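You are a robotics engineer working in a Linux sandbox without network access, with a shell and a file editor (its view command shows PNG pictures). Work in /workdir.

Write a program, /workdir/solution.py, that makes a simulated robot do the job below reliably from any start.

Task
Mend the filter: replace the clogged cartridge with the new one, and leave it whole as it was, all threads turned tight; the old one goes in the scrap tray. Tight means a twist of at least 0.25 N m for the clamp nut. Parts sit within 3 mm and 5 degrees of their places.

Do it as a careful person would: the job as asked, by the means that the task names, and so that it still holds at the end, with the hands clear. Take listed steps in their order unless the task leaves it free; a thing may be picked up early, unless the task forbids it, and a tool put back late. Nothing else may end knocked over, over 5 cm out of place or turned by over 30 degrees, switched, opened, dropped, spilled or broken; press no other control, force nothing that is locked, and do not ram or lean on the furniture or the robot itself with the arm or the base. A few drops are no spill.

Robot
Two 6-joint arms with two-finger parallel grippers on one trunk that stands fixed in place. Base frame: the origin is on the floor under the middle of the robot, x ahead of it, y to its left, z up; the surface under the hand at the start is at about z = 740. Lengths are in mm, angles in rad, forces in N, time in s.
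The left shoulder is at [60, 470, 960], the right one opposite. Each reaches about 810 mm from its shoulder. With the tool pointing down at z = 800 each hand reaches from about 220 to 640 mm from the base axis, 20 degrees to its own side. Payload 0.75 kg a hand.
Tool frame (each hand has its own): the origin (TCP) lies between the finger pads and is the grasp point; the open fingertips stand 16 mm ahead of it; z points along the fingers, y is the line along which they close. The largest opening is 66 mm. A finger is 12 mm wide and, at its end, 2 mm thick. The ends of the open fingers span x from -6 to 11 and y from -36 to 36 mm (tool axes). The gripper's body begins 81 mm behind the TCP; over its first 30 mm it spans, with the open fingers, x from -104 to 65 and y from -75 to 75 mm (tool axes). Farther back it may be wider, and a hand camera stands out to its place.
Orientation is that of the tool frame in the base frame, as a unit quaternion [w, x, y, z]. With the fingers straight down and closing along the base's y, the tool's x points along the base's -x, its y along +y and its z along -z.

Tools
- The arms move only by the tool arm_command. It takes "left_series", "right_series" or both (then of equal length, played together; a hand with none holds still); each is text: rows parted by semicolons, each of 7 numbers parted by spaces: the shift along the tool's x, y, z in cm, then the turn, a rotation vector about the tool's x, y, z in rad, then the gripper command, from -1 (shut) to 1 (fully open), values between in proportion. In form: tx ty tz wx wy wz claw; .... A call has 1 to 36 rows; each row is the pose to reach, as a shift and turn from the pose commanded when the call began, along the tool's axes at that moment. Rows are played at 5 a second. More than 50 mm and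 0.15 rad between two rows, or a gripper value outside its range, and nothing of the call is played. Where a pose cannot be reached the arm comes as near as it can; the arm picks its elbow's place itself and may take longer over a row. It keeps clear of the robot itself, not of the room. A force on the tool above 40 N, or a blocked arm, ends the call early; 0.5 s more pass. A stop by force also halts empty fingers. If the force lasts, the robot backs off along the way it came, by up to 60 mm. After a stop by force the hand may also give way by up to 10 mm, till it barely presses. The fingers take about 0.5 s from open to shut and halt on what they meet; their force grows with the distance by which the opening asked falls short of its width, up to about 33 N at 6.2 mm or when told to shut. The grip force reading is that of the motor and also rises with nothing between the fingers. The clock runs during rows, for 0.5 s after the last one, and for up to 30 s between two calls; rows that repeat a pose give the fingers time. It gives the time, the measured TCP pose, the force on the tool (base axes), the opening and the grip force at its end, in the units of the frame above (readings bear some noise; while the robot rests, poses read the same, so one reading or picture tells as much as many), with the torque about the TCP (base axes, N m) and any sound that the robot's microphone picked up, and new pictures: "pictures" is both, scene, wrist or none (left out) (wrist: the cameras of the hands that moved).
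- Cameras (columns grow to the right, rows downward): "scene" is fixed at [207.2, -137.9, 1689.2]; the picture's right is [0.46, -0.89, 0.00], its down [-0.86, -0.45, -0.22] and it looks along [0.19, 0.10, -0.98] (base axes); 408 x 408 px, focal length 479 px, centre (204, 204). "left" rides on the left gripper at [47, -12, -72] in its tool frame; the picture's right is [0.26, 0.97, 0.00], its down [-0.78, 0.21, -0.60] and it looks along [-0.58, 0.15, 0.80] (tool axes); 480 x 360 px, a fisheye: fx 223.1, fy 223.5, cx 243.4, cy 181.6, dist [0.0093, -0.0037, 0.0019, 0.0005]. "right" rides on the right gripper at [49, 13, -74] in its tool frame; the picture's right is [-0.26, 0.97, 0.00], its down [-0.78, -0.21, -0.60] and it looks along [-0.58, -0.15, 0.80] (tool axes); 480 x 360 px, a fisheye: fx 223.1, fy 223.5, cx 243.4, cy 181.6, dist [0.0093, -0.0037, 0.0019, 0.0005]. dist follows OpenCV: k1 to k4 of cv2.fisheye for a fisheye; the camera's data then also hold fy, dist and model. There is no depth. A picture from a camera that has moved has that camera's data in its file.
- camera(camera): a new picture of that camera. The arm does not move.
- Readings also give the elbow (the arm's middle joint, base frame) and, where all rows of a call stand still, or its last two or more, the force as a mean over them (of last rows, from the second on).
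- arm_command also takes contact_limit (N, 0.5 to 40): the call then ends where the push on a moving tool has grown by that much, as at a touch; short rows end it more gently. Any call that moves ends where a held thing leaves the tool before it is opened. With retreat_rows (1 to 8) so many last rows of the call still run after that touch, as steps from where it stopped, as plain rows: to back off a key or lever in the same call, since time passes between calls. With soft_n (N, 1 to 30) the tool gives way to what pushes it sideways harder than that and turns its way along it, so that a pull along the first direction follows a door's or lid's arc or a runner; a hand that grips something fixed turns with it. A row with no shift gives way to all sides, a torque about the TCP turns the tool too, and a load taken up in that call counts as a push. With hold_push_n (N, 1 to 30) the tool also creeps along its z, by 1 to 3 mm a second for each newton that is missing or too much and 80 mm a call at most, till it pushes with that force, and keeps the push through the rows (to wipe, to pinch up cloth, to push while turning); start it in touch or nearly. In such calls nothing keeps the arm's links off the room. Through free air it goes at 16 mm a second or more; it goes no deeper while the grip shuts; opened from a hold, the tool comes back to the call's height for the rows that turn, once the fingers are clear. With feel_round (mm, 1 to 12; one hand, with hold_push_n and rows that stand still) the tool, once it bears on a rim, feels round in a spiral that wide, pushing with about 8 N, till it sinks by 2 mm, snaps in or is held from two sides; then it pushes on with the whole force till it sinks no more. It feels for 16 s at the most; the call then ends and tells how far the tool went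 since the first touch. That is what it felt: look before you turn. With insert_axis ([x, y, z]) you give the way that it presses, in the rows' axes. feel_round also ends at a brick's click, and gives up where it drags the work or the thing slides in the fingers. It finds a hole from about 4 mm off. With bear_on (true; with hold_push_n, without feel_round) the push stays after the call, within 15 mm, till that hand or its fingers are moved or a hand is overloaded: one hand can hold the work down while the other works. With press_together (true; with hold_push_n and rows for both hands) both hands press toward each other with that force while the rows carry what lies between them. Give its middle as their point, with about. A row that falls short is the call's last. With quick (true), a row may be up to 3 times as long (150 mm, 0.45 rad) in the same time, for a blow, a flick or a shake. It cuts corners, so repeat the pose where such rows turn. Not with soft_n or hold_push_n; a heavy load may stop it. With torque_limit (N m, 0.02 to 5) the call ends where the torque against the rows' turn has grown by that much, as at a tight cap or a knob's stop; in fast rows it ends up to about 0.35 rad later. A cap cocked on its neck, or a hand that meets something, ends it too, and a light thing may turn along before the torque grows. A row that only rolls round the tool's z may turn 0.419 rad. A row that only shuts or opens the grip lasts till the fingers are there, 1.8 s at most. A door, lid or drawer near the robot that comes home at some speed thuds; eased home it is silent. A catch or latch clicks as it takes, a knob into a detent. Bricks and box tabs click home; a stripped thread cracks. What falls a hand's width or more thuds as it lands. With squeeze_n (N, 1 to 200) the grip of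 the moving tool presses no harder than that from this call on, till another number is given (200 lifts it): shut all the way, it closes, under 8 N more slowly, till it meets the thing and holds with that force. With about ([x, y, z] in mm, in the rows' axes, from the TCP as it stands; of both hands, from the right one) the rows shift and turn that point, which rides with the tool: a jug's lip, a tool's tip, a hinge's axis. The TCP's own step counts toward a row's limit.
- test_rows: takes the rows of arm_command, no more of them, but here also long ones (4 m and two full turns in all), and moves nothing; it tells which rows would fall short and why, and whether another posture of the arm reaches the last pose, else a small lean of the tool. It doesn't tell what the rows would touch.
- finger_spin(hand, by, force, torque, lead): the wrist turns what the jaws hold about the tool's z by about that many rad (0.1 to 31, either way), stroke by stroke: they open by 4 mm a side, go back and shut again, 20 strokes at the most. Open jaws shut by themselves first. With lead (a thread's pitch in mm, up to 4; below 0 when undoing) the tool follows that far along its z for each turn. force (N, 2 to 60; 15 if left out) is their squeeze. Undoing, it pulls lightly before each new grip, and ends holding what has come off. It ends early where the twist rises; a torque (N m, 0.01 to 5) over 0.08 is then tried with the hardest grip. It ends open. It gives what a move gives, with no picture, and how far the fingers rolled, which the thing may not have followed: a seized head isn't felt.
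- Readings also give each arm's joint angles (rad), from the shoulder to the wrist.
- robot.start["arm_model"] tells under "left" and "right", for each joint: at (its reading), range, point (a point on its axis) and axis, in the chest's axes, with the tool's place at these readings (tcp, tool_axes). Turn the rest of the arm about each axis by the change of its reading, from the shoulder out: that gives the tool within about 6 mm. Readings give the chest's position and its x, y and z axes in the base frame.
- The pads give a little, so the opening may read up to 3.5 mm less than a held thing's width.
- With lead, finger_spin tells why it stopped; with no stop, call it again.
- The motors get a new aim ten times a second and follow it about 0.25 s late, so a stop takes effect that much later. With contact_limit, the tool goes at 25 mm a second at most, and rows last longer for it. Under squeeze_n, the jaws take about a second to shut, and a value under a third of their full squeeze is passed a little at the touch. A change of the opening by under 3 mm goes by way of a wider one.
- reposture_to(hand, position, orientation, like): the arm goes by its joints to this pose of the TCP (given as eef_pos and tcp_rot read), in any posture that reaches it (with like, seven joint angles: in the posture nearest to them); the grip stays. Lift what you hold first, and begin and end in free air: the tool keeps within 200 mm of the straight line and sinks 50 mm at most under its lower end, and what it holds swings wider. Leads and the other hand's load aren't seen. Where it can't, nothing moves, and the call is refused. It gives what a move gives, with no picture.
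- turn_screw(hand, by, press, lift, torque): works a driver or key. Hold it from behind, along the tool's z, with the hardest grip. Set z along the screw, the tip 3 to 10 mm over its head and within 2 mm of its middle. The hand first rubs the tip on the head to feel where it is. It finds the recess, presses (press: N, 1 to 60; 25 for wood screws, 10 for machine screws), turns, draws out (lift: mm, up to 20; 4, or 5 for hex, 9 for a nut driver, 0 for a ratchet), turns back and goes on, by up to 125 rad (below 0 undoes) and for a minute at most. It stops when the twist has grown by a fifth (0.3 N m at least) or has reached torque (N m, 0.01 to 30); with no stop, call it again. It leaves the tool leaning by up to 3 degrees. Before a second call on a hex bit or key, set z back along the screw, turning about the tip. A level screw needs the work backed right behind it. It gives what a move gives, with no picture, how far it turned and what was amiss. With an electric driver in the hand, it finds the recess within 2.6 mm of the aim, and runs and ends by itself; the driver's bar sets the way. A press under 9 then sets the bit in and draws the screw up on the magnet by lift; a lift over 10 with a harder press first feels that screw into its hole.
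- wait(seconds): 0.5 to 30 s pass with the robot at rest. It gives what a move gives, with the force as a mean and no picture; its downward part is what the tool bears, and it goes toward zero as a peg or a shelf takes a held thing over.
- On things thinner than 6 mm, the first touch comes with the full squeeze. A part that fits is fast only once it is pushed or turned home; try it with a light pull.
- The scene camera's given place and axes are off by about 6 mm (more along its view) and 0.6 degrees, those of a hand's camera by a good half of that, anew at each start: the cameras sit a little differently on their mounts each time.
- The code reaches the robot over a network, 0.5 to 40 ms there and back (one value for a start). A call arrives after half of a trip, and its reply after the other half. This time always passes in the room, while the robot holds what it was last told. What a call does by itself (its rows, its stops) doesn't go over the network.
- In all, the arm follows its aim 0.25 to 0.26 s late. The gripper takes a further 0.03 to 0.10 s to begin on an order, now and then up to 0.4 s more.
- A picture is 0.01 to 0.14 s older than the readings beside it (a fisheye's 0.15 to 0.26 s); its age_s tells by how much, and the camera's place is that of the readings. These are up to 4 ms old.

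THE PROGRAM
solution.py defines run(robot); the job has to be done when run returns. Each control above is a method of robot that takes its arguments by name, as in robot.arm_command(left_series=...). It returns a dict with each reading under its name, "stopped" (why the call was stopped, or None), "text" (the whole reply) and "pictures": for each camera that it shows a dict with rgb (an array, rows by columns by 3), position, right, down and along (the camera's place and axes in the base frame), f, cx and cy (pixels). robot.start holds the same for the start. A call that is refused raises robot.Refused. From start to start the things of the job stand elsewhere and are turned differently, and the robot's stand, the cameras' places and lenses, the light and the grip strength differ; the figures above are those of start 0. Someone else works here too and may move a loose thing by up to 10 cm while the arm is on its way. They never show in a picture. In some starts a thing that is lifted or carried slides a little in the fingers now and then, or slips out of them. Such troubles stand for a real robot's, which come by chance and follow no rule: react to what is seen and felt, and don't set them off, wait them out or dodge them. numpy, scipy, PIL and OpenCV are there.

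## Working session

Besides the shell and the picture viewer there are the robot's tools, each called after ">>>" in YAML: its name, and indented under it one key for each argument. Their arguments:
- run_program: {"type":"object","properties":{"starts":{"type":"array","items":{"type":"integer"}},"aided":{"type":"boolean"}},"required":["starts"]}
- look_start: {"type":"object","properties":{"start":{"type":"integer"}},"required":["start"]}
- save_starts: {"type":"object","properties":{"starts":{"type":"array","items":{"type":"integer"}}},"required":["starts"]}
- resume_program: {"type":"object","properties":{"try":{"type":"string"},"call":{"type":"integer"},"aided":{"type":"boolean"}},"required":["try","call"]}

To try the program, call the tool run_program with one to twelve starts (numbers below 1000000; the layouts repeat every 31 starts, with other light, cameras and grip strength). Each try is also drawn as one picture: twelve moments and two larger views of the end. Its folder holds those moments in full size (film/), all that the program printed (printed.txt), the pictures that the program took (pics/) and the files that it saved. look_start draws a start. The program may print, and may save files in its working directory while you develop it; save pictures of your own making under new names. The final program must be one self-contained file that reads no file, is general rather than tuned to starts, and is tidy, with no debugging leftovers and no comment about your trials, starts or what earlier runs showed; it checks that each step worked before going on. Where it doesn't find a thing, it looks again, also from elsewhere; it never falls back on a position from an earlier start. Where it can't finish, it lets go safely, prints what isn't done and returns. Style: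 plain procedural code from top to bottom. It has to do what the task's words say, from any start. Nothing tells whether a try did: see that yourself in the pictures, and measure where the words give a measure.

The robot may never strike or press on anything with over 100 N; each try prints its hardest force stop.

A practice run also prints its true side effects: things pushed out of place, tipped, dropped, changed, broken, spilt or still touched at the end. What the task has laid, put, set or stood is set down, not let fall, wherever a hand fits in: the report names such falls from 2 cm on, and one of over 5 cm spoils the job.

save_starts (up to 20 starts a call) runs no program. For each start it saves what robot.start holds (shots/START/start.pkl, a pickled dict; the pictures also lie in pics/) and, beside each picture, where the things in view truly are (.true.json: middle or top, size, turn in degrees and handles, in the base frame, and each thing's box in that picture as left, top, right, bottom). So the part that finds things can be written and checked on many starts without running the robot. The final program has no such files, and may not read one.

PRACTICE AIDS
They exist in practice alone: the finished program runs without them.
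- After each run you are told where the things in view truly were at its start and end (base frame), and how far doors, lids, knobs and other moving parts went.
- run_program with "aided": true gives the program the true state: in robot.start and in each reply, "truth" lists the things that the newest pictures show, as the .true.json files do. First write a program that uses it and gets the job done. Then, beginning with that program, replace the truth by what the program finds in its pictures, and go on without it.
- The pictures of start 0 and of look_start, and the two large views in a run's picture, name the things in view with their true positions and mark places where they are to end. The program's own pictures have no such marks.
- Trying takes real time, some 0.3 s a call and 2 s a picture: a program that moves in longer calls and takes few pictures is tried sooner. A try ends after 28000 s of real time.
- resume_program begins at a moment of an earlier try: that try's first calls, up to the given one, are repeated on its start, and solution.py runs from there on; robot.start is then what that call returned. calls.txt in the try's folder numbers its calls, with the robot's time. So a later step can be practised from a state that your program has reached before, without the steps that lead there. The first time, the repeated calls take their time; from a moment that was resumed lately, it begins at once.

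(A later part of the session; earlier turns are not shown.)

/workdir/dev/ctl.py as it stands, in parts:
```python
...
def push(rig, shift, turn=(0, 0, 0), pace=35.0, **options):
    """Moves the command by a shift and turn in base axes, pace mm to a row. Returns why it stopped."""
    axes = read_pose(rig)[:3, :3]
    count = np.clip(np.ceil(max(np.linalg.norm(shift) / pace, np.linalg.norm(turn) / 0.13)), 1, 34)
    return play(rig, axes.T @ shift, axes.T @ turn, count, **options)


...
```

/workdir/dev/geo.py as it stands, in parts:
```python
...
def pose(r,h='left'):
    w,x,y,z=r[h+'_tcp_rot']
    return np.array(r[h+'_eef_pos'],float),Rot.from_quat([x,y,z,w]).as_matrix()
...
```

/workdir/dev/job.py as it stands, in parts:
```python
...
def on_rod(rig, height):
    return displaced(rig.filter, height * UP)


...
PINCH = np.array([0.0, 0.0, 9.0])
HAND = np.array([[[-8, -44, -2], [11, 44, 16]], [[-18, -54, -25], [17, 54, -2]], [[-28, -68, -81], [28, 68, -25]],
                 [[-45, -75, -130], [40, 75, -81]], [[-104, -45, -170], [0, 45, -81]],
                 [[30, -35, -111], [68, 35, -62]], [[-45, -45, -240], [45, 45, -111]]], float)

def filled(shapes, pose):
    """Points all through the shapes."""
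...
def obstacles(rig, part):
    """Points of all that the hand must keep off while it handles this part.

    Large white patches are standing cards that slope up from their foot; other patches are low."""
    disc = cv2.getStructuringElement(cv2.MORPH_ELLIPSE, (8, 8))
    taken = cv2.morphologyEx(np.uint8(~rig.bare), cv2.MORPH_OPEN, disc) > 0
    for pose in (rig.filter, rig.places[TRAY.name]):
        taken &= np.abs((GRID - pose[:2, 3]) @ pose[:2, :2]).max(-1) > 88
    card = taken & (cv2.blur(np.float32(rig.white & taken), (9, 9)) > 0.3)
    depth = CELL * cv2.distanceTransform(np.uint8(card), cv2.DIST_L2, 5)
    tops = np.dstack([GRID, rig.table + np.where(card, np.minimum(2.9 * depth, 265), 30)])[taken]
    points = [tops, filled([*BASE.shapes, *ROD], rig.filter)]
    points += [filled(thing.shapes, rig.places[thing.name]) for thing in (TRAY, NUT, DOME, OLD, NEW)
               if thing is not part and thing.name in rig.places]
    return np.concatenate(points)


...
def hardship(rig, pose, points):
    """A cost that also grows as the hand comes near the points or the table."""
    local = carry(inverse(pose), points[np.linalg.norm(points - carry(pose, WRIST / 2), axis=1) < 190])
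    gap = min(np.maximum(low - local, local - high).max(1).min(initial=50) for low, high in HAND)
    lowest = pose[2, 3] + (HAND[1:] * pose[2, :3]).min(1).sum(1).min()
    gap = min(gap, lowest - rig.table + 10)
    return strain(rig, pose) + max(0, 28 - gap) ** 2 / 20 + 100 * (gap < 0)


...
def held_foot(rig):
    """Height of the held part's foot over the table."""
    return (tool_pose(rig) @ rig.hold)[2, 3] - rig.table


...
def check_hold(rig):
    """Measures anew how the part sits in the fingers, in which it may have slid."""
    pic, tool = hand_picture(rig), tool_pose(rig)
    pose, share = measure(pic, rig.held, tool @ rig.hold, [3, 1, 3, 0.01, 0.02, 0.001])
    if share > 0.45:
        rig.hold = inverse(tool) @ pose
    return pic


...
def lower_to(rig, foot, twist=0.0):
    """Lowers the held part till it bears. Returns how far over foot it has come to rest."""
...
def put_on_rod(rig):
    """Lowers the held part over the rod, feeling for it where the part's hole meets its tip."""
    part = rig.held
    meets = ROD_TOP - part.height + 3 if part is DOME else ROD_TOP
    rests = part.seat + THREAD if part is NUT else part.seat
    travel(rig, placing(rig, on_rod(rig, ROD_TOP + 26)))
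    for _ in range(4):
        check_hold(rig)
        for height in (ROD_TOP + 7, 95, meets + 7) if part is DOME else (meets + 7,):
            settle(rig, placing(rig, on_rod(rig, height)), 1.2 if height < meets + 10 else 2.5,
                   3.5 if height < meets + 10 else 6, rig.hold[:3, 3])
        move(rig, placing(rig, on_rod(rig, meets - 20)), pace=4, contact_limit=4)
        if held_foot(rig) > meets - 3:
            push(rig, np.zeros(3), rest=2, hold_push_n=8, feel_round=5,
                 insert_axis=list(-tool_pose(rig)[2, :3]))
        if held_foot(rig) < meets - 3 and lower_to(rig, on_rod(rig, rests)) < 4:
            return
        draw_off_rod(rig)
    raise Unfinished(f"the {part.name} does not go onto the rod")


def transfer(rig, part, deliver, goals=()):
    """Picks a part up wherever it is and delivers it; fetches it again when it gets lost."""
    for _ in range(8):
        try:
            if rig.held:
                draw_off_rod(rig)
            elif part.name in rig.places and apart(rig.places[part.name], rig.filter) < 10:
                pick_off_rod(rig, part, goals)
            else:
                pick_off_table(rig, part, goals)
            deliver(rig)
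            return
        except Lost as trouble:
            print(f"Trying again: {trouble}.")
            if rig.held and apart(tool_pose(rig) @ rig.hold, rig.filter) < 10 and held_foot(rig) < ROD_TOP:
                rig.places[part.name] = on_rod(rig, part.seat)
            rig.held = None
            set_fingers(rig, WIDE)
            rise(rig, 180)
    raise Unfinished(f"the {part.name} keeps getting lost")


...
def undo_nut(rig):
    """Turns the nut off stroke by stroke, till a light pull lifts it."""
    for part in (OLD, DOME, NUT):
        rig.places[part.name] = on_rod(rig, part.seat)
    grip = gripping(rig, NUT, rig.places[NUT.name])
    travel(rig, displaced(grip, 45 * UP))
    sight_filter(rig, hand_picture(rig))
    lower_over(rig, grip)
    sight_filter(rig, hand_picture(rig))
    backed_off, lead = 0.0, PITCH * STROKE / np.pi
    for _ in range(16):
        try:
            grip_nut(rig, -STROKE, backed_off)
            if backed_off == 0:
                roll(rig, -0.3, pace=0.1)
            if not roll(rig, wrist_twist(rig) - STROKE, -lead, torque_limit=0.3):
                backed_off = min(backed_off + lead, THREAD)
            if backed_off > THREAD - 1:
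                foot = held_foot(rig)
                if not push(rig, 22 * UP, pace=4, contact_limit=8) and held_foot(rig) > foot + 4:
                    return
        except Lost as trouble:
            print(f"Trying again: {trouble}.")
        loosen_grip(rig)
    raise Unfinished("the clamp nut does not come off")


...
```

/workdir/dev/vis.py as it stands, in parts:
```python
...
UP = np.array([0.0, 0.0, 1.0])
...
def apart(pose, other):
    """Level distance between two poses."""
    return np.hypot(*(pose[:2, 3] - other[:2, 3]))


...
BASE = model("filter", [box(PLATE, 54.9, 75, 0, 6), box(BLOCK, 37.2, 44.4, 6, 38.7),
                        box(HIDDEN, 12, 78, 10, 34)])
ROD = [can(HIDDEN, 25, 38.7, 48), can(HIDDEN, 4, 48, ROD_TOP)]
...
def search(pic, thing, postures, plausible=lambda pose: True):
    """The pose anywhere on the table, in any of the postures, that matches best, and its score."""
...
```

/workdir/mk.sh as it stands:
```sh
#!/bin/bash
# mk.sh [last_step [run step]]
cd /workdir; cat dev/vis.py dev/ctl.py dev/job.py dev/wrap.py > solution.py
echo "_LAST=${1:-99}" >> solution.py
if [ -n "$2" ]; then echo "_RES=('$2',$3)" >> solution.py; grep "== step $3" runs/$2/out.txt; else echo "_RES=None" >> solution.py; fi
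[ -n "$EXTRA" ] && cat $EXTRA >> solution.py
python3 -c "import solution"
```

```bash
cd /workdir; cut -c1-190 runs/014_start0/out.txt | sed 's/  */ /g' | grep -v "^#[0-9]* match" | awk '/== step 1/{p=1} /== step 2/{p=0} !(p && /(settle|close_on)/)'
```

```text
== step 0 survey call 0 t 0.0
#5 measure_mount 0.91 [ 51.4 -15.3 -81.7]
#5 search 0.85 filter at [408.4 -9.4 812. ] ax [0. 0.]
#8 measure_mount 0.98 [ 51.5 -15.5 -81.6]
#8 measure 0.93 moved [-1.7 1.1 1.9 -1.4 -0.8 -5. ] 
#11 measure 1.00 moved [ 1.3 -1.1 -0.2 0. 0.1 0.1] 
#14 measure 0.97 moved [-0.6 -0.6 0.7 -0.2 0.2 -0.3] 
#17 measure 1.00 moved [ 0.5 -0.2 -1.2 -0. 0. -0.1] 
#20 measure 0.97 moved [-0.1 0.2 0.1 -0. 0. -0.1] 
#23 measure 0.99 moved [-0.1 0.4 0.5 0. -0. 0.1] 
#26 measure 0.97 moved [ 2.5 -2. -2.6 -0.2 0.2 0.1] 
#26 search 0.60 scrap tray at [ 437.8 -172.6 757.5] ax [-0. -0.] err [22.8 -2.6 0.5] tilt 0
#26 search 0.85 new cartridge at [438.6 132.5 770. ] ax [-0. -0.] err [0.6 1.5 0. ] tilt 0
#27 search 0.97 scrap tray at [ 418.9 -171.9 757.5] ax [-0. -0.] err [ 3.9 -1.9 0.5] tilt 0
#27 search 0.73 new cartridge at [436.9 130.3 770. ] ax [-0. -0.] err [-1.1 -0.7 0. ] tilt 0
#30 measure 0.95 moved [ 1. -0.2 -4.5 -0.1 0.5 0.1] 
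#30 search 0.54 scrap tray at [ 398.5 -166.8 757.5] ax [-0. -0.] err [-16.5 3.2 0.5] tilt 0
#30 search 0.79 new cartridge at [438.3 131. 770. ] ax [-0. -0.] err [ 0.3 -0. 0. ] tilt 0
== step 1 take_nut_off call 30 t 32.4
#33 measure 1.00 moved [-0.1 0.1 0.2 -0. 0.1 0. ] 
#38 measure 0.98 moved [ 0.2 -0.2 -0.1 -0.1 -0. -0.1] 
 #69 take_nut_off/undo_nut/push row 3: touch t106 tcp [414.5 10.2 887.5] ax [-0.1 0.1] op 36.4 F [ 4.7 -5.3 3.4] foot [ -0.5 0.5 123. ]
 #76 take_nut_off/undo_nut/push row 4: touch t117 tcp [415.1 9.5 894.4] ax [ 0.1 -0.2] op 36.8 F [ 5.8 -7.8 0.1] foot [ 0.1 -1.8 130.1]
 #82 take_nut_off/undo_nut/roll row 2: the torque grew by the amount asked t126 tcp [419.7 10.2 883.7] ax [ 0.6 -0.4] op 35.6 F [-0.1 0.8 -0.1] foot [ 5.4 -0.1 123.6]
 #83 take_nut_off/undo_nut/push row 4: touch t127 tcp [419.9 9.9 883.7] ax [ 0.3 -0. ] op 35.1 F [-3. 4.3 -0.2] foot [ 5.5 -0.2 123.6]
 #90 take_nut_off/undo_nut/push row 6: touch t137 tcp [414.6 8.7 909.4] ax [ 0.3 -0.6] op 36.4 F [ 5. -6.6 0.7] foot [ -0.3 -1.3 147.7]
#97 draw_off_rod t150 tcp [415.1 10.5 918.9] ax [ 0.5 -0.3] op 36.1 F [-6.5 8.5 -2. ] foot [ 0.3 -0.2 156.7]
#97 free_spot [271.7 -15.6 740. ]
#102 measure 0.96 moved [ 0.4 -1.1 -0.1 0.2 0.1 -0. ] clamp nut at [273.7 -22. 824. ] ax [-0.8 1.2] err [-1.3 -1. 1. ] tilt 1
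#102 check_hold [-0.5 -0.1 22.4] [-0.1 0.1]
 #106 lower_to/move/push row 5: touch t160 tcp [270.1 -12.3 762.8] ax [-0.2 0.4] op 36.1 F [ 1.5 -3.1 -0.9] foot [-145.2 -20.6 0.5]
#106 lower_to t160 tcp [270.1 -12.3 762.8] ax [-0.2 0.4] op 36.1 F [ 1.5 -3.1 -0.9] foot [-145.2 -20.6 0.5]
#108 let_go t163 tcp [268. -7.6 804.5] ax [-0.7 1.6] op 65.4 F [-0.7 -0.1 -2.8]
== step 2 take_dome_off call 108 t 163.2
#108 plan_grip lean 0.24 twist 0.00 stretch 538 cost 167
#113 settle n=2 miss [ 0.7 -1.2 2.7 -0.6 -0.2 0.3]
#120 settle n=6 miss [ 0.5 -0.7 2.1 -0.5 -0.3 -0.2]
#121 close_on t177 tcp [413.5 11.3 848.8] ax [ 8.4 -10.4] op 56.1 F [-1.1 1.3 0.7] foot [ 0.8 -1.2 40.2]
#126 draw_off_rod t183 tcp [413.3 11.9 960.5] ax [ 8.4 -10.4] op 56.1 F [ 0.1 0.4 -2.7] foot [ 0.6 -0.5 151.9]
#126 free_spot [285.7 128.6 740. ]
#131 measure 0.61 moved [-0.2 0.2 0.7 0. 0. -0. ] dome at [283.1 125.4 841.2] ax [-0.4 1. ] err [-0.9 -0.6 0.2] tilt 1
#131 check_hold [12.9 -0.1 66.7] [-13.1 0. ]
#132 settle n=1 miss [ 0.4 1.3 -4.6 0.4 0. 0.1]
#134 settle n=2 miss [-0.4 -0.1 -1.8 0.2 0.2 -0. ]
 #135 lower_to/move/push row 6: touch t193 tcp [284.9 130.3 808.4] ax [ 7.5 -11.2] op 56.1 F [-1. 1.1 0.9] foot [-126.8 119.4 0.5]
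#135 lower_to t193 tcp [284.9 130.3 808.4] ax [ 7.5 -11.2] op 56.1 F [-1. 1.1 0.9] foot [-126.8 119.4 0.5]
#137 let_go t196 tcp [282.6 135.2 849.7] ax [ 6.9 -10. ] op 65.9 F [-0.2 0.2 -3.4]
== step 3 scrap_old_cartridge call 137 t 195.9
#137 plan_grip lean 0.60 twist 0.00 stretch 465 cost 167
#142 settle n=2 miss [-1.8 -0.5 -0.6 0.1 0.4 -0.1]
#144 settle n=1 miss [-0.3 -0. -2.1 0.1 -0.3 -0. ]
#145 close_on t206 tcp [412.6 13.9 843.4] ax [ 19.9 -25.6] op 36.4 F [-0.6 1.1 3.4] foot [ 0.4 -0.2 47.9]
#150 draw_off_rod t212 tcp [413.8 14.6 950.7] ax [ 20.1 -25.5] op 36.3 F [ 0.3 0. -3.8] foot [ 1.7 0.4 155.2]
#154 measure 0.92 moved [ 1. -2.6 -0.4 -0.4 -0.5 0. ] clogged cartridge at [ 383.2 -156.7 837. ] ax [-1. 1.] err [-0.8 -1.7 1. ] tilt 2
#154 check_hold [24.7 0.1 50.8] [-31.8 -0.3]
#155 settle n=1 miss [ 1.3 1.4 -0.1 0.1 0.6 0.6]
#157 settle n=2 miss [-1. 0.4 -2.3 0.1 0.1 0.2]
 #158 lower_to/move/push row 2: touch t220 tcp [ 380.8 -141.8 811.9] ax [ 14.6 -28.2] op 36.3 F [ 1.6 -2. -1.3] foot [ -33. -158.1 15.9]
 #159 lower_to/move/push row 7: touch t222 tcp [ 381.3 -143.1 801.2] ax [ 14.7 -28.4] op 36.3 F [-0.3 -0.1 0.8] foot [ -32.3 -159.7 5.3]
#159 lower_to t222 tcp [ 381.3 -143.1 801.2] ax [ 14.7 -28.4] op 36.3 F [-0.3 -0.1 0.8] foot [ -32.3 -159.7 5.3]
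#161 let_go t224 tcp [ 379.6 -138.3 834.2] ax [ 14.2 -27.1] op 52.2 F [-0.4 0.2 -3.7]
== step 4 fit_new_cartridge call 161 t 224.4
#161 plan_grip lean 0.20 twist -0.80 stretch 481 cost 0
#166 measure 1.00 moved [ 0.8 0.4 -0.8 0. -0. 0. ] new cartridge at [437.1 130.3 769.2] ax [ 0. -0.] err [-0.9 -0.7 -0.8] tilt 0
#170 settle n=4 miss [-0.7 -0.5 -0.6 0.2 0.1 -0.1]
#173 measure 0.94 moved [-0.4 0.4 0.6 -0.2 0.1 0. ] new cartridge at [436.7 130.6 769.8] ax [0.1 0.2] err [-1.3 -0.4 -0.2] tilt 0
#174 settle n=1 miss [ 0.8 1. -1.1 -0. 0. -0.3]
#175 close_on t240 tcp [436.4 131.1 794.8] ax [ 0.8 -11.3] op 36.3 F [ 0.9 -1. 3.4] foot [ 23.4 120. -1.2]
#182 measure 0.87 moved [-0.2 -0.1 0.7 -0.7 -0.2 -0. ] new cartridge at [414.6 7.6 927. ] ax [-0.6 1. ] err [-0.4 0.6 1. ] tilt 1
#182 check_hold [ 9.5 -0.5 54.4] [-10.6 0.2]
#184 settle n=2 miss [-0.1 0.2 -1. 0.1 0.3 0.6]
 #186 lower_to/move/push row 17: touch t255 tcp [414.6 10.4 844. ] ax [ 6.9 -8.2] op 36.3 F [-1.9 1.2 0.6] foot [ 0. -0.4 48.8]
#186 lower_to t255 tcp [414.6 10.4 844. ] ax [ 6.9 -8.2] op 36.3 F [-1.9 1.2 0.6] foot [ 0. -0.4 48.8]
#186 put_on_rod t255 tcp [414.6 10.4 844. ] ax [ 6.9 -8.2] op 36.3 F [-1.9 1.2 0.6] foot [ 0. -0.4 48.8]
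#188 let_go t258 tcp [412.8 13.7 879.4] ax [ 6. -7.] op 66.0 F [ 1. 0.6 -2.8]
== step 5 fit_dome call 190 t 258.8
#190 plan_grip lean 0.24 twist 0.00 stretch 363 cost 0
#195 measure 0.96 moved [-0.1 0.8 -1.1 -0.2 -0.2 0. ] dome at [286.6 128.3 776.9] ax [-0.2 0.2] err [-0.4 -0.7 -1.1] tilt 0
#197 settle n=2 miss [ 0.4 1.2 -2.4 0.2 0.2 0.1]
#200 measure 0.55 moved [-0.4 0. 1.4 -0. 0.1 -0. ] dome at [286.2 128.1 778.3] ax [0.1 0. ] err [-0.8 -0.9 0.3] tilt 0
#200 settle n=0 miss [ 1.1 1. -1.2 0.3 -0.1 0.2]
#201 close_on t270 tcp [284. 128.9 812.2] ax [ 7.5 -11.6] op 55.9 F [-1.5 0.9 6.3] foot [-128.5 119. 0.2]
#206 measure 0.47 moved [-3. 2. 3.8 -1.5 -1.1 -0. ] dome at [412.1 7.5 950.7] ax [-1.6 2. ] err [-1.9 1.5 5.7] tilt 1
#206 check_hold [15.5 -1.3 66.3] [-12. 0.]
#208 settle n=2 miss [ 1.4 -0.3 -1.1 0.4 0.2 -0. ]
#210 settle n=2 miss [-0.3 -0.5 -1.9 0.1 0.1 -0.2]
#212 settle n=2 miss [ 0. -0.5 -1.1 0.2 0. -0.1]
 #213 put_on_rod/move/push row 3: touch t284 tcp [417.3 9.3 869.9] ax [ 7.6 -9.7] op 55.9 F [-1.2 0.2 1.5] foot [ 0.8 -0.8 61.9]
 #214 transfer/put_on_rod/push row 3: it sank and bears again, or is held from two sides ['the left tool went since the first touch: [-7.1, 4.3, -7.2]'] t298 tcp [412.6 11.3 862.6] ax [ 
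#218 draw_off_rod t303 tcp [412.9 12.5 951.3] ax [ 8.7 -10.3] op 56.0 F [ 0.2 -0.8 -2.8] foot [ -2.3 1.7 143.2]
#220 measure 0.43 moved [ 2. -1.2 -3. 1.9 1.2 0. ] dome at [413.1 12.3 918.6] ax [-0.2 -1. ] err [0.1 0.3 1.6] tilt 3
#220 check_hold [15.5 -1.3 66.3] [-12. 0.]
#223 settle n=3 miss [-0.1 0.4 -3.7 0.3 0.2 -0.1]
#225 settle n=2 miss [ 0.4 -0. -3. 0.2 0.2 0.1]
#232 settle n=7 miss [-2.7 -0.1 1. 0.2 0.4 -0.5]
 #233 put_on_rod/move/push row 3: touch t315 tcp [419.4 10.8 869.7] ax [ 7.8 -9.3] op 56.0 F [-3.2 3.5 0.5] foot [ 3. 1. 61.6]
 #234 transfer/put_on_rod/push ['the left tool went since the first touch: [2.0, 1.0, -1.0]'] t333 tcp [423.5 9.1 868.1] ax [ 7.3 -11.4] op 55.6 F [-0.1 -5.1 9.2] foot [ 6.8 -3. 60.1
#238 draw_off_rod t338 tcp [430.4 15.4 944.6] ax [ 7.9 -11.4] op 55.6 F [ 0.4 0.8 -3.1] foot [ 14.3 3.1 136.6]
#240 measure 0.36 moved [ 1.1 -0.4 0.6 1.3 0.6 -0. ] dome at [430.1 15. 916.3] ax [0. 0.7] err [ 0.1 -0. 5.3] tilt 5
#240 check_hold [15.5 -1.3 66.3] [-12. 0.]
#246 settle n=6 miss [-0.1 0.3 -0.6 0.5 0.3 -0.2]
#248 settle n=2 miss [ 0.4 0.5 -1.6 -0. 0. 0.1]
#255 settle n=7 miss [ 0.8 0.3 1.4 0.1 0.1 -0.1]
 #256 put_on_rod/move/push row 5: touch t353 tcp [417.7 8.8 869.3] ax [ 7.8 -9.8] op 55.6 F [-3.5 4.6 0.3] foot [ 1.5 -1.4 61.3]
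 #257 transfer/put_on_rod/push ['the left tool went since the first touch: [2.9, 4.3, -0.4]'] t370 tcp [423.1 9.8 868.2] ax [ 7.1 -11.1] op 56.1 F [-13.3 8.9 9.6] foot [ 6.2 -1.9 6
#261 draw_off_rod t375 tcp [428.7 14.2 944. ] ax [ 7.7 -11.1] op 56.1 F [-0.8 0.2 -3.2] foot [ 12.5 2.3 136. ]
#263 measure 0.33 moved [ 0.6 -0.2 3. 1.5 1. -0. ] dome at [427.3 14. 920.5] ax [0.7 0.2] err [-0.7 0. 7.5] tilt 7
#263 check_hold [15.5 -1.3 66.3] [-12. 0.]
#266 settle n=3 miss [ 0.5 -1.9 -3.6 -0.1 -0.2 -0.5]
#269 settle n=3 miss [ 0.8 0.3 -1.2 0.5 0.3 0.2]
#271 settle n=2 miss [ 0.4 -0.3 -0. -0. 0.3 0.5]
 #272 put_on_rod/move/push row 3: touch t385 tcp [415.7 10.3 869.3] ax [ 7.5 -9.4] op 56.1 F [-2.1 2.2 -1.5] foot [-0.8 0.7 61.3]
 #273 transfer/put_on_rod/push row 3: it sank and bears again, or is held from two sides ['the left tool went since the first touch: [-4.8, 4.4, -6.3]'] t395 tcp [412.4 12.7 862.7] ax [ 
#277 draw_off_rod t399 tcp [412.5 12.2 953.3] ax [ 7.8 -10.5] op 56.1 F [-0.9 2. -2.6] foot [ -3.7 1.3 145.2]
#277 put_on_rod RAISED the dome does not go onto the rod t399 tcp [412.5 12.2 953.3] ax [ 7.8 -10.5] op 56.1 F [-0.9 2. -2.6] foot [ -3.7 1.3 145.2]
Stopped: the dome does not go onto the rod. Not done: put the dome back; screw the clamp nut tight.
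#277 free_spot [285.7 128.6 740. ]
#282 measure 0.58 moved [0.4 0.1 0.4 2.2 1.3 0. ] dome at [284.5 129.5 840.3] ax [ 0.6 -1.3] err [-1.5 0.5 4.3] tilt 4
#282 check_hold [18.5 -0.7 65.1] [-14.5 -0.1]
#283 settle n=1 miss [-0.2 1.3 -5.4 -0.4 -0.2 -0.1]
#284 settle n=1 miss [ 0.5 0.1 -6.9 -0.2 -0.4 0.1]
 #285 lower_to/move/push row 7: touch t408 tcp [289.4 126.3 812.9] ax [ 8.6 -12.5] op 56.1 F [ 0.3 -1.4 0.6] foot [-124.9 118.2 5.2]
 #286 lower_to/move/push row 5: touch t410 tcp [291. 124. 812.6] ax [ 8.7 -13.1] op 56.1 F [-0.2 -0.1 1. ] foot [-123.1 115.1 4.9]
#286 lower_to t410 tcp [291. 124. 812.6] ax [ 8.7 -13.1] op 56.1 F [-0.2 -0.1 1. ] foot [-123.1 115.1 4.9]
#288 let_go t413 tcp [289.1 128.1 852.5] ax [ 8.3 -12.3] op 66.2 F [ 0.4 -0.6 -2.4]
```

```bash
cd /workdir; cat > o.sh <<'EOF'
#!/bin/bash
# o.sh run from_step to_step [grep -v pattern]
awk -v a=$2 -v b=$3 '/^== step/{s=$3} s>=a && s<=b' /workdir/runs/$1/out.txt | sed 's/  */ /g; s/\[ /[/g; s/ \]/]/g' | grep -Ev "^#[0-9]* (${4:-match})" | cut -c1-${W:-200}
EOF
chmod +x o.sh; ./o.sh 014_start2 1 6 "match|settle|close_on|let_go|lower_to|draw_off|check_hold"; ./o.sh 014_start5 3 6 "match|settle|close_on|let_go|lower_to|draw_off|check_hold"
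```

```text
== step 1 take_nut_off call 30 t 32.1
#33 measure 1.00 moved [0.3 0.2 0.2 -0. 0. 0.] 
#39 measure 0.98 moved [-0.2 -0. -0.1 -0.1 -0.1 -0.] 
 #84 take_nut_off/undo_nut/push row 3: touch t115 tcp [464.4 110.2 886.1] ax [0.1 -0.1] op 37.1 F [3.9 -4.7 4.8] foot [-0.5 0.1 122.9]
#89 free_spot [316.3 111.8 740.]
#95 measure 1.00 moved [1.1 -1.4 -0.2 -0. -0. 0.] clamp nut at [318.7 109.1 820.3] ax [-1. 0.9] err [-0.3 -0.9 0.3] tilt 1
 #98 lower_to/move/push row 8: touch t137 tcp [312.6 114.3 762.2] ax [-0.8 0.5] op 35.7 F [-0.6 0.2 0.2] foot [-151. 9.1 0.]
== step 2 take_dome_off call 100 t 140.0
#100 plan_grip lean 0.04 twist 0.00 stretch 545 cost 164
#113 free_spot [502.2 263.7 740.]
#118 measure 0.70 moved [-0.1 -0. -1.7 -0.4 -0.8 0.] dome at [506.2 263. 844.6] ax [-2. 1.1] err [1.2 -0. -2.4] tilt 2
 #121 lower_to/move/push row 8: touch t166 tcp [503.4 262.9 811.6] ax [1.9 -0.7] op 56.4 F [1.3 -0.5 1.1] foot [45.3 150.9 -1.7]
== step 3 scrap_old_cartridge call 123 t 168.4
#123 plan_grip lean 0.36 twist 0.00 stretch 477 cost 172
#140 measure 0.86 moved [0.7 -1.6 -1.8 0.9 0.1 0.] clogged cartridge at [441. -56.8 833.5] ax [-0.5 -0.2] err [0. -0.8 -0.5] tilt 1
 #146 lower_to/move/push row 4: touch t194 tcp [429.1 -44. 804.1] ax [11.9 -16.3] op 35.9 F [1.1 -0.3 -2.5] foot [-39.2 -157.2 8.]
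== step 4 fit_new_cartridge call 148 t 197.0
#148 plan_grip lean 0.20 twist 0.00 stretch 581 cost 6
#153 measure 1.00 moved [0.8 -0.9 -0.8 0. 0.1 0.] new cartridge at [578.6 136.1 769.2] ax [0.1 -0.] err [0.6 0.1 -0.8] tilt 0
#158 measure 0.77 moved [-0.4 0.1 0.5 -0. -0.2 0.] new cartridge at [578.3 136.2 769.7] ax [-0.2 0.] err [0.3 0.2 -0.3] tilt 0
#164 measure 0.80 moved [-0.1 -0. 0.5 -0.7 -0.8 -0.] new cartridge at [464.3 108.3 933.3] ax [-1.6 0.8] err [-0.7 0.3 0.3] tilt 1
 #170 put_on_rod/move/push row 5: touch t221 tcp [464.3 111. 922.7] ax [7.9 -6.7] op 35.8 F [-1.2 1.2 -0.6] foot [0.8 -0.5 128.6]
 #172 lower_to/move/push row 4: touch t235 tcp [464.4 111. 842.7] ax [7.4 -6.3] op 35.8 F [-2.4 2.3 0.6] foot [0.4 -0.2 48.6]
#172 put_on_rod t235 tcp [464.4 111. 842.7] ax [7.4 -6.3] op 35.8 F [-2.4 2.3 0.6] foot [0.4 -0.2 48.6]
== step 5 fit_dome call 176 t 238.7
#176 plan_grip lean 0.08 twist 0.00 stretch 485 cost 0
#181 measure 0.83 moved [-1. 0.3 -0.8 0.1 -0. -0.] dome at [502.9 263. 777.2] ax [0. -0.1] err [0.9 -0. -0.8] tilt 0
#187 measure 0.86 moved [-0.1 -0.2 -0.5 0. -0.3 0.] dome at [503. 262.8 776.7] ax [-0.3 -0.1] err [1. -0.2 -1.3] tilt 0
#195 measure 0.44 moved [-0.2 0.2 -0.4 0.3 0.1 0.] dome at [466.4 106.6 937.1] ax [-0.8 0.2] err [0.4 -0.4 -1.9] tilt 1
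 #201 put_on_rod/move/push row 8: touch t266 tcp [464.1 111.4 850.2] ax [2.9 -2.4] op 55.8 F [-4.4 3.3 -0.9] foot [0.1 0.6 38.9]
 #202 lower_to/move/push row 3: touch t267 tcp [464.6 110.8 850.] ax [3.3 -2.8] op 55.8 F [1. -0.4 1.8] foot [1. -0.5 38.7]
#202 put_on_rod t267 tcp [464.6 110.8 850.] ax [3.3 -2.8] op 55.8 F [1. -0.4 1.8] foot [1. -0.5 38.7]
== step 6 fit_nut call 206 t 270.9
#206 plan_grip lean 0.00 twist 0.00 stretch 438 cost 1
#211 measure 0.99 moved [-0.7 0.5 0.2 -0. 0. -0.] clamp nut at [313. 113.2 754.2] ax [0. 0.] err [-1. -0.8 0.2] tilt 0
#216 measure 0.97 moved [0.5 -0.2 -0.1 0. 0.1 -0.] clamp nut at [313.5 113. 754.1] ax [0.1 0.] err [-0.5 -1. 0.1] tilt 0
#223 measure 0.96 moved [0.1 -0.1 -0. -0.3 -0.1 0.] clamp nut at [468.2 108.7 921.2] ax [-0.7 1.5] err [0.2 -0.3 -0.8] tilt 1
 #226 put_on_rod/move/push row 6: touch t293 tcp [464. 110.6 888.3] ax [0.2 0.] op 36.7 F [-3.2 2.6 -4.3] foot [-0.1 -0.3 123.3]
 #227 lower_to/move/push row 3: touch t294 tcp [464.1 110.6 888.3] ax [0.2 0.] op 36.7 F [-1.1 1.9 -0.5] foot [0. -0.3 123.3]
#227 put_on_rod t294 tcp [464.1 110.6 888.3] ax [0.2 0.] op 36.7 F [-1.1 1.9 -0.5] foot [0. -0.3 123.3]
 #263 transfer/screw_on/roll row 7: the torque grew by the amount asked t374 tcp [463.9 110.3 877.] ax [-0.3 0.1] op 35.7 F [-3.8 3.6 -0.3] foot [-1.6 -0.1 116.1]
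#269 wrench n=2 0.58
Done: the filter is whole and tight, and the clogged cartridge is in the tray.
== step 3 scrap_old_cartridge call 125 t 173.6
#125 plan_grip lean 0.36 twist 0.00 stretch 435 cost 172
#141 measure 0.83 moved [1.4 -2.1 -0.2 0.2 0.1 -0.] clogged cartridge at [402. -73.4 833.9] ax [-0.5 0.9] err [1. -2.4 -0.1] tilt 2
 #145 lower_to/move/push row 7: touch t198 tcp [395.6 -59.9 801.4] ax [10.1 -17.8] op 36.3 F [-0.4 -0.7 1.2] foot [-6.7 -176. 4.4]
== step 4 fit_new_cartridge call 147 t 201.1
#147 plan_grip lean 0.28 twist -0.40 stretch 569 cost 1
#152 measure 1.00 moved [0.4 0.3 -0.2 0. 0. -0.] new cartridge at [515.4 48.7 769.8] ax [0. -0.] err [-0.6 -1.3 -0.2] tilt 0
#158 measure 0.90 moved [-0.6 0.1 0.3 -0.2 -0.1 0.] new cartridge at [514.9 48.7 770.1] ax [-0.1 0.2] err [-1.1 -1.3 0.1] tilt 0
#165 measure 0.83 moved [0.4 -0.4 1.9 -1. -1. 0.] new cartridge at [417.1 110.6 920.9] ax [-0.4 1.] err [0.1 0.6 0.9] tilt 0
 #170 lower_to/move/push row 18: touch t229 tcp [413.8 111.6 842.4] ax [9.7 -10.9] op 36.8 F [-1.8 1.3 2.] foot [0.7 -0.4 48.6]
#170 put_on_rod t229 tcp [413.8 111.6 842.4] ax [9.7 -10.9] op 36.8 F [-1.8 1.3 2.] foot [0.7 -0.4 48.6]
== step 5 fit_dome call 174 t 233.1
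#174 plan_grip lean 0.00 twist 0.00 stretch 410 cost 0
#179 measure 0.84 moved [-0.9 0.8 -1.7 0. -0.1 -0.] dome at [424.6 268.9 776.3] ax [-0.1 -0.] err [-0.4 -0.1 -1.7] tilt 0
#184 measure 0.86 moved [-0. -0.3 -0.7 -0. -0.1 0.] dome at [424.7 268.6 775.7] ax [-0.1 0.1] err [-0.3 -0.4 -2.3] tilt 0
#190 measure 0.57 moved [-0. -0.1 0.9 0.2 -0. 0.] dome at [415.1 109.8 945.3] ax [-1. 0.2] err [0.1 -0.2 -1.7] tilt 1
 #197 put_on_rod/move/push row 8: touch t260 tcp [415.9 109.8 850.4] ax [-0. -0.2] op 56.7 F [0.5 -0.7 0.5] foot [0.7 -0.1 38.5]
 #198 lower_to/move/push row 3: touch t261 tcp [415.9 109.7 850.4] ax [0.1 -0.3] op 56.7 F [0. -0.6 0.8] foot [0.8 -0.2 38.5]
#198 put_on_rod t261 tcp [415.9 109.7 850.4] ax [0.1 -0.3] op 56.7 F [0. -0.6 0.8] foot [0.8 -0.2 38.5]
== step 6 fit_nut call 202 t 265.1
#202 plan_grip lean 0.00 twist 0.40 stretch 467 cost 0
#207 measure 1.00 moved [-1.2 0.6 -0.2 0. 0. 0.] clamp nut at [265.7 57.7 753.8] ax [0. -0.] err [0.7 -0.3 -0.2] tilt 0
#212 measure 0.89 moved [-0.2 -0.1 0.9 0.1 0.1 -0.] clamp nut at [265.4 57.6 754.7] ax [0.1 -0.1] err [0.4 -0.4 0.7] tilt 0
#219 measure 1.00 moved [0.1 -0.1 0.7 -0. -0.5 0.] clamp nut at [415.6 110. 923.6] ax [-0.4 1.2] err [-0.4 0. -0.4] tilt 1
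 #223 put_on_rod/move/push row 6: touch t288 tcp [414. 111.1 886.] ax [-0.2 -0.] op 36.0 F [-2.4 1.3 -0.1] foot [0.2 -0.1 123.5]
 #224 lower_to/move/push row 3: touch t290 tcp [414. 111.1 886.] ax [-0.1 -0.1] op 35.9 F [0.6 -0.9 0.3] foot [0.3 -0.2 123.5]
#224 put_on_rod t290 tcp [414. 111.1 886.] ax [-0.1 -0.1] op 35.9 F [0.6 -0.9 0.3] foot [0.3 -0.2 123.5]
 #260 transfer/screw_on/roll row 6: the torque grew by the amount asked t370 tcp [413.2 109.5 878.6] ax [-0.4 0.] op 35.8 F [-0.8 -0.7 0.] foot [-1.7 -0.3 115.9]
#273 wrench n=9 0.65
Done: the filter is whole and tight, and the clogged cartridge is in the tray.
```

```bash
cd /workdir
cat > ed.py <<'EOF'
def sub(f, *pairs):
    p='/workdir/dev/'+f+'.py'; s=open(p).read()
    for a,b in zip(pairs[::2],pairs[1::2]):
        assert s.count(a)==1,(s.count(a),a); s=s.replace(a,b)
    open(p,'w').write(s)
def fn(f, name, text):
    import re
    p='/workdir/dev/'+f+'.py'; s=open(p).read()
    a=s.index('def %s('%name); m=re.search(r'\n\n\n(?=\S)',s[a:]); b=a+m.end() if m else len(s)
    open(p,'w').write(s[:a]+(text.strip('\n')+('\n\n\n' if m else '\n') if text.strip() else '')+s[b:])
EOF
python3 - <<'EOF'
from ed import *
sub('job','''HAND = np.array([[[-8, -44, -2], [11, 44, 16]], [[-18, -54, -25], [17, 54, -2]], [[-28, -68, -81], [28, 68, -25]],
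                 [[-45, -75, -130], [40, 75, -81]], [[-104, -45, -170], [0, 45, -81]],
                 [[30, -35, -111], [68, 35, -62]], [[-45, -45, -240], [45, 45, -111]]], float)''',
'''FINGER = np.array([[[-8, 33, -2], [11, 44, 16]], [[-18, 34, -25], [17, 54, -2]], [[-28, 37, -81], [28, 68, -25]]])
HAND = np.sort([*FINGER, *FINGER * [1, -1, 1], [[-45, -75, -130], [40, 75, -81]], [[-104, -45, -170], [0, 45, -81]],
                [[30, -35, -111], [68, 35, -62]], [[-45, -45, -240], [45, 45, -111]]], 1)''',
'''    lowest = pose[2, 3] + (HAND[1:] * pose[2, :3]).min(1).sum(1).min()
    gap = min(gap, lowest - rig.table + 10)
''','''    lowest = pose[2, 3] + (HAND[6:] * pose[2, :3]).min(1).sum(1).min()
    gap = min(gap, lowest - rig.table)
''',
'''    points = [tops, filled([*BASE.shapes, *ROD], rig.filter)]
''','''    if part.name in rig.places and apart(rig.places[part.name], rig.filter) < 10:
        return tops
    points = [tops, filled([*BASE.shapes, *ROD], rig.filter)]
''',
'''                foot = held_foot(rig)
                if not push(rig, 22 * UP, pace=4, contact_limit=8) and held_foot(rig) > foot + 4:
                    return
''','''                foot = held_foot(rig)
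                push(rig, 24 * UP, pace=5)
                if held_foot(rig) > foot + 4:
                    return
                push(rig, -24 * UP, pace=8)
''',
'''    if share > 0.45:
        rig.hold''','''    if share > 0.55:
        rig.hold''',
'''        if held_foot(rig) > meets - 3:
''','''        if held_foot(rig) > (meets + rests) / 2:
''',
'''        if held_foot(rig) < meets - 3 and lower_to(rig, on_rod(rig, rests)) < 4:
''','''        if lower_to(rig, on_rod(rig, rests)) < min(5, (meets - rests) / 2):
''',
'''        if held_foot(rig) > (meets + rests) / 2:''','''        if held_foot(rig) > max((meets + rests) / 2, meets - 8):''')
EOF
./mk.sh
```

```text
(no output)
```

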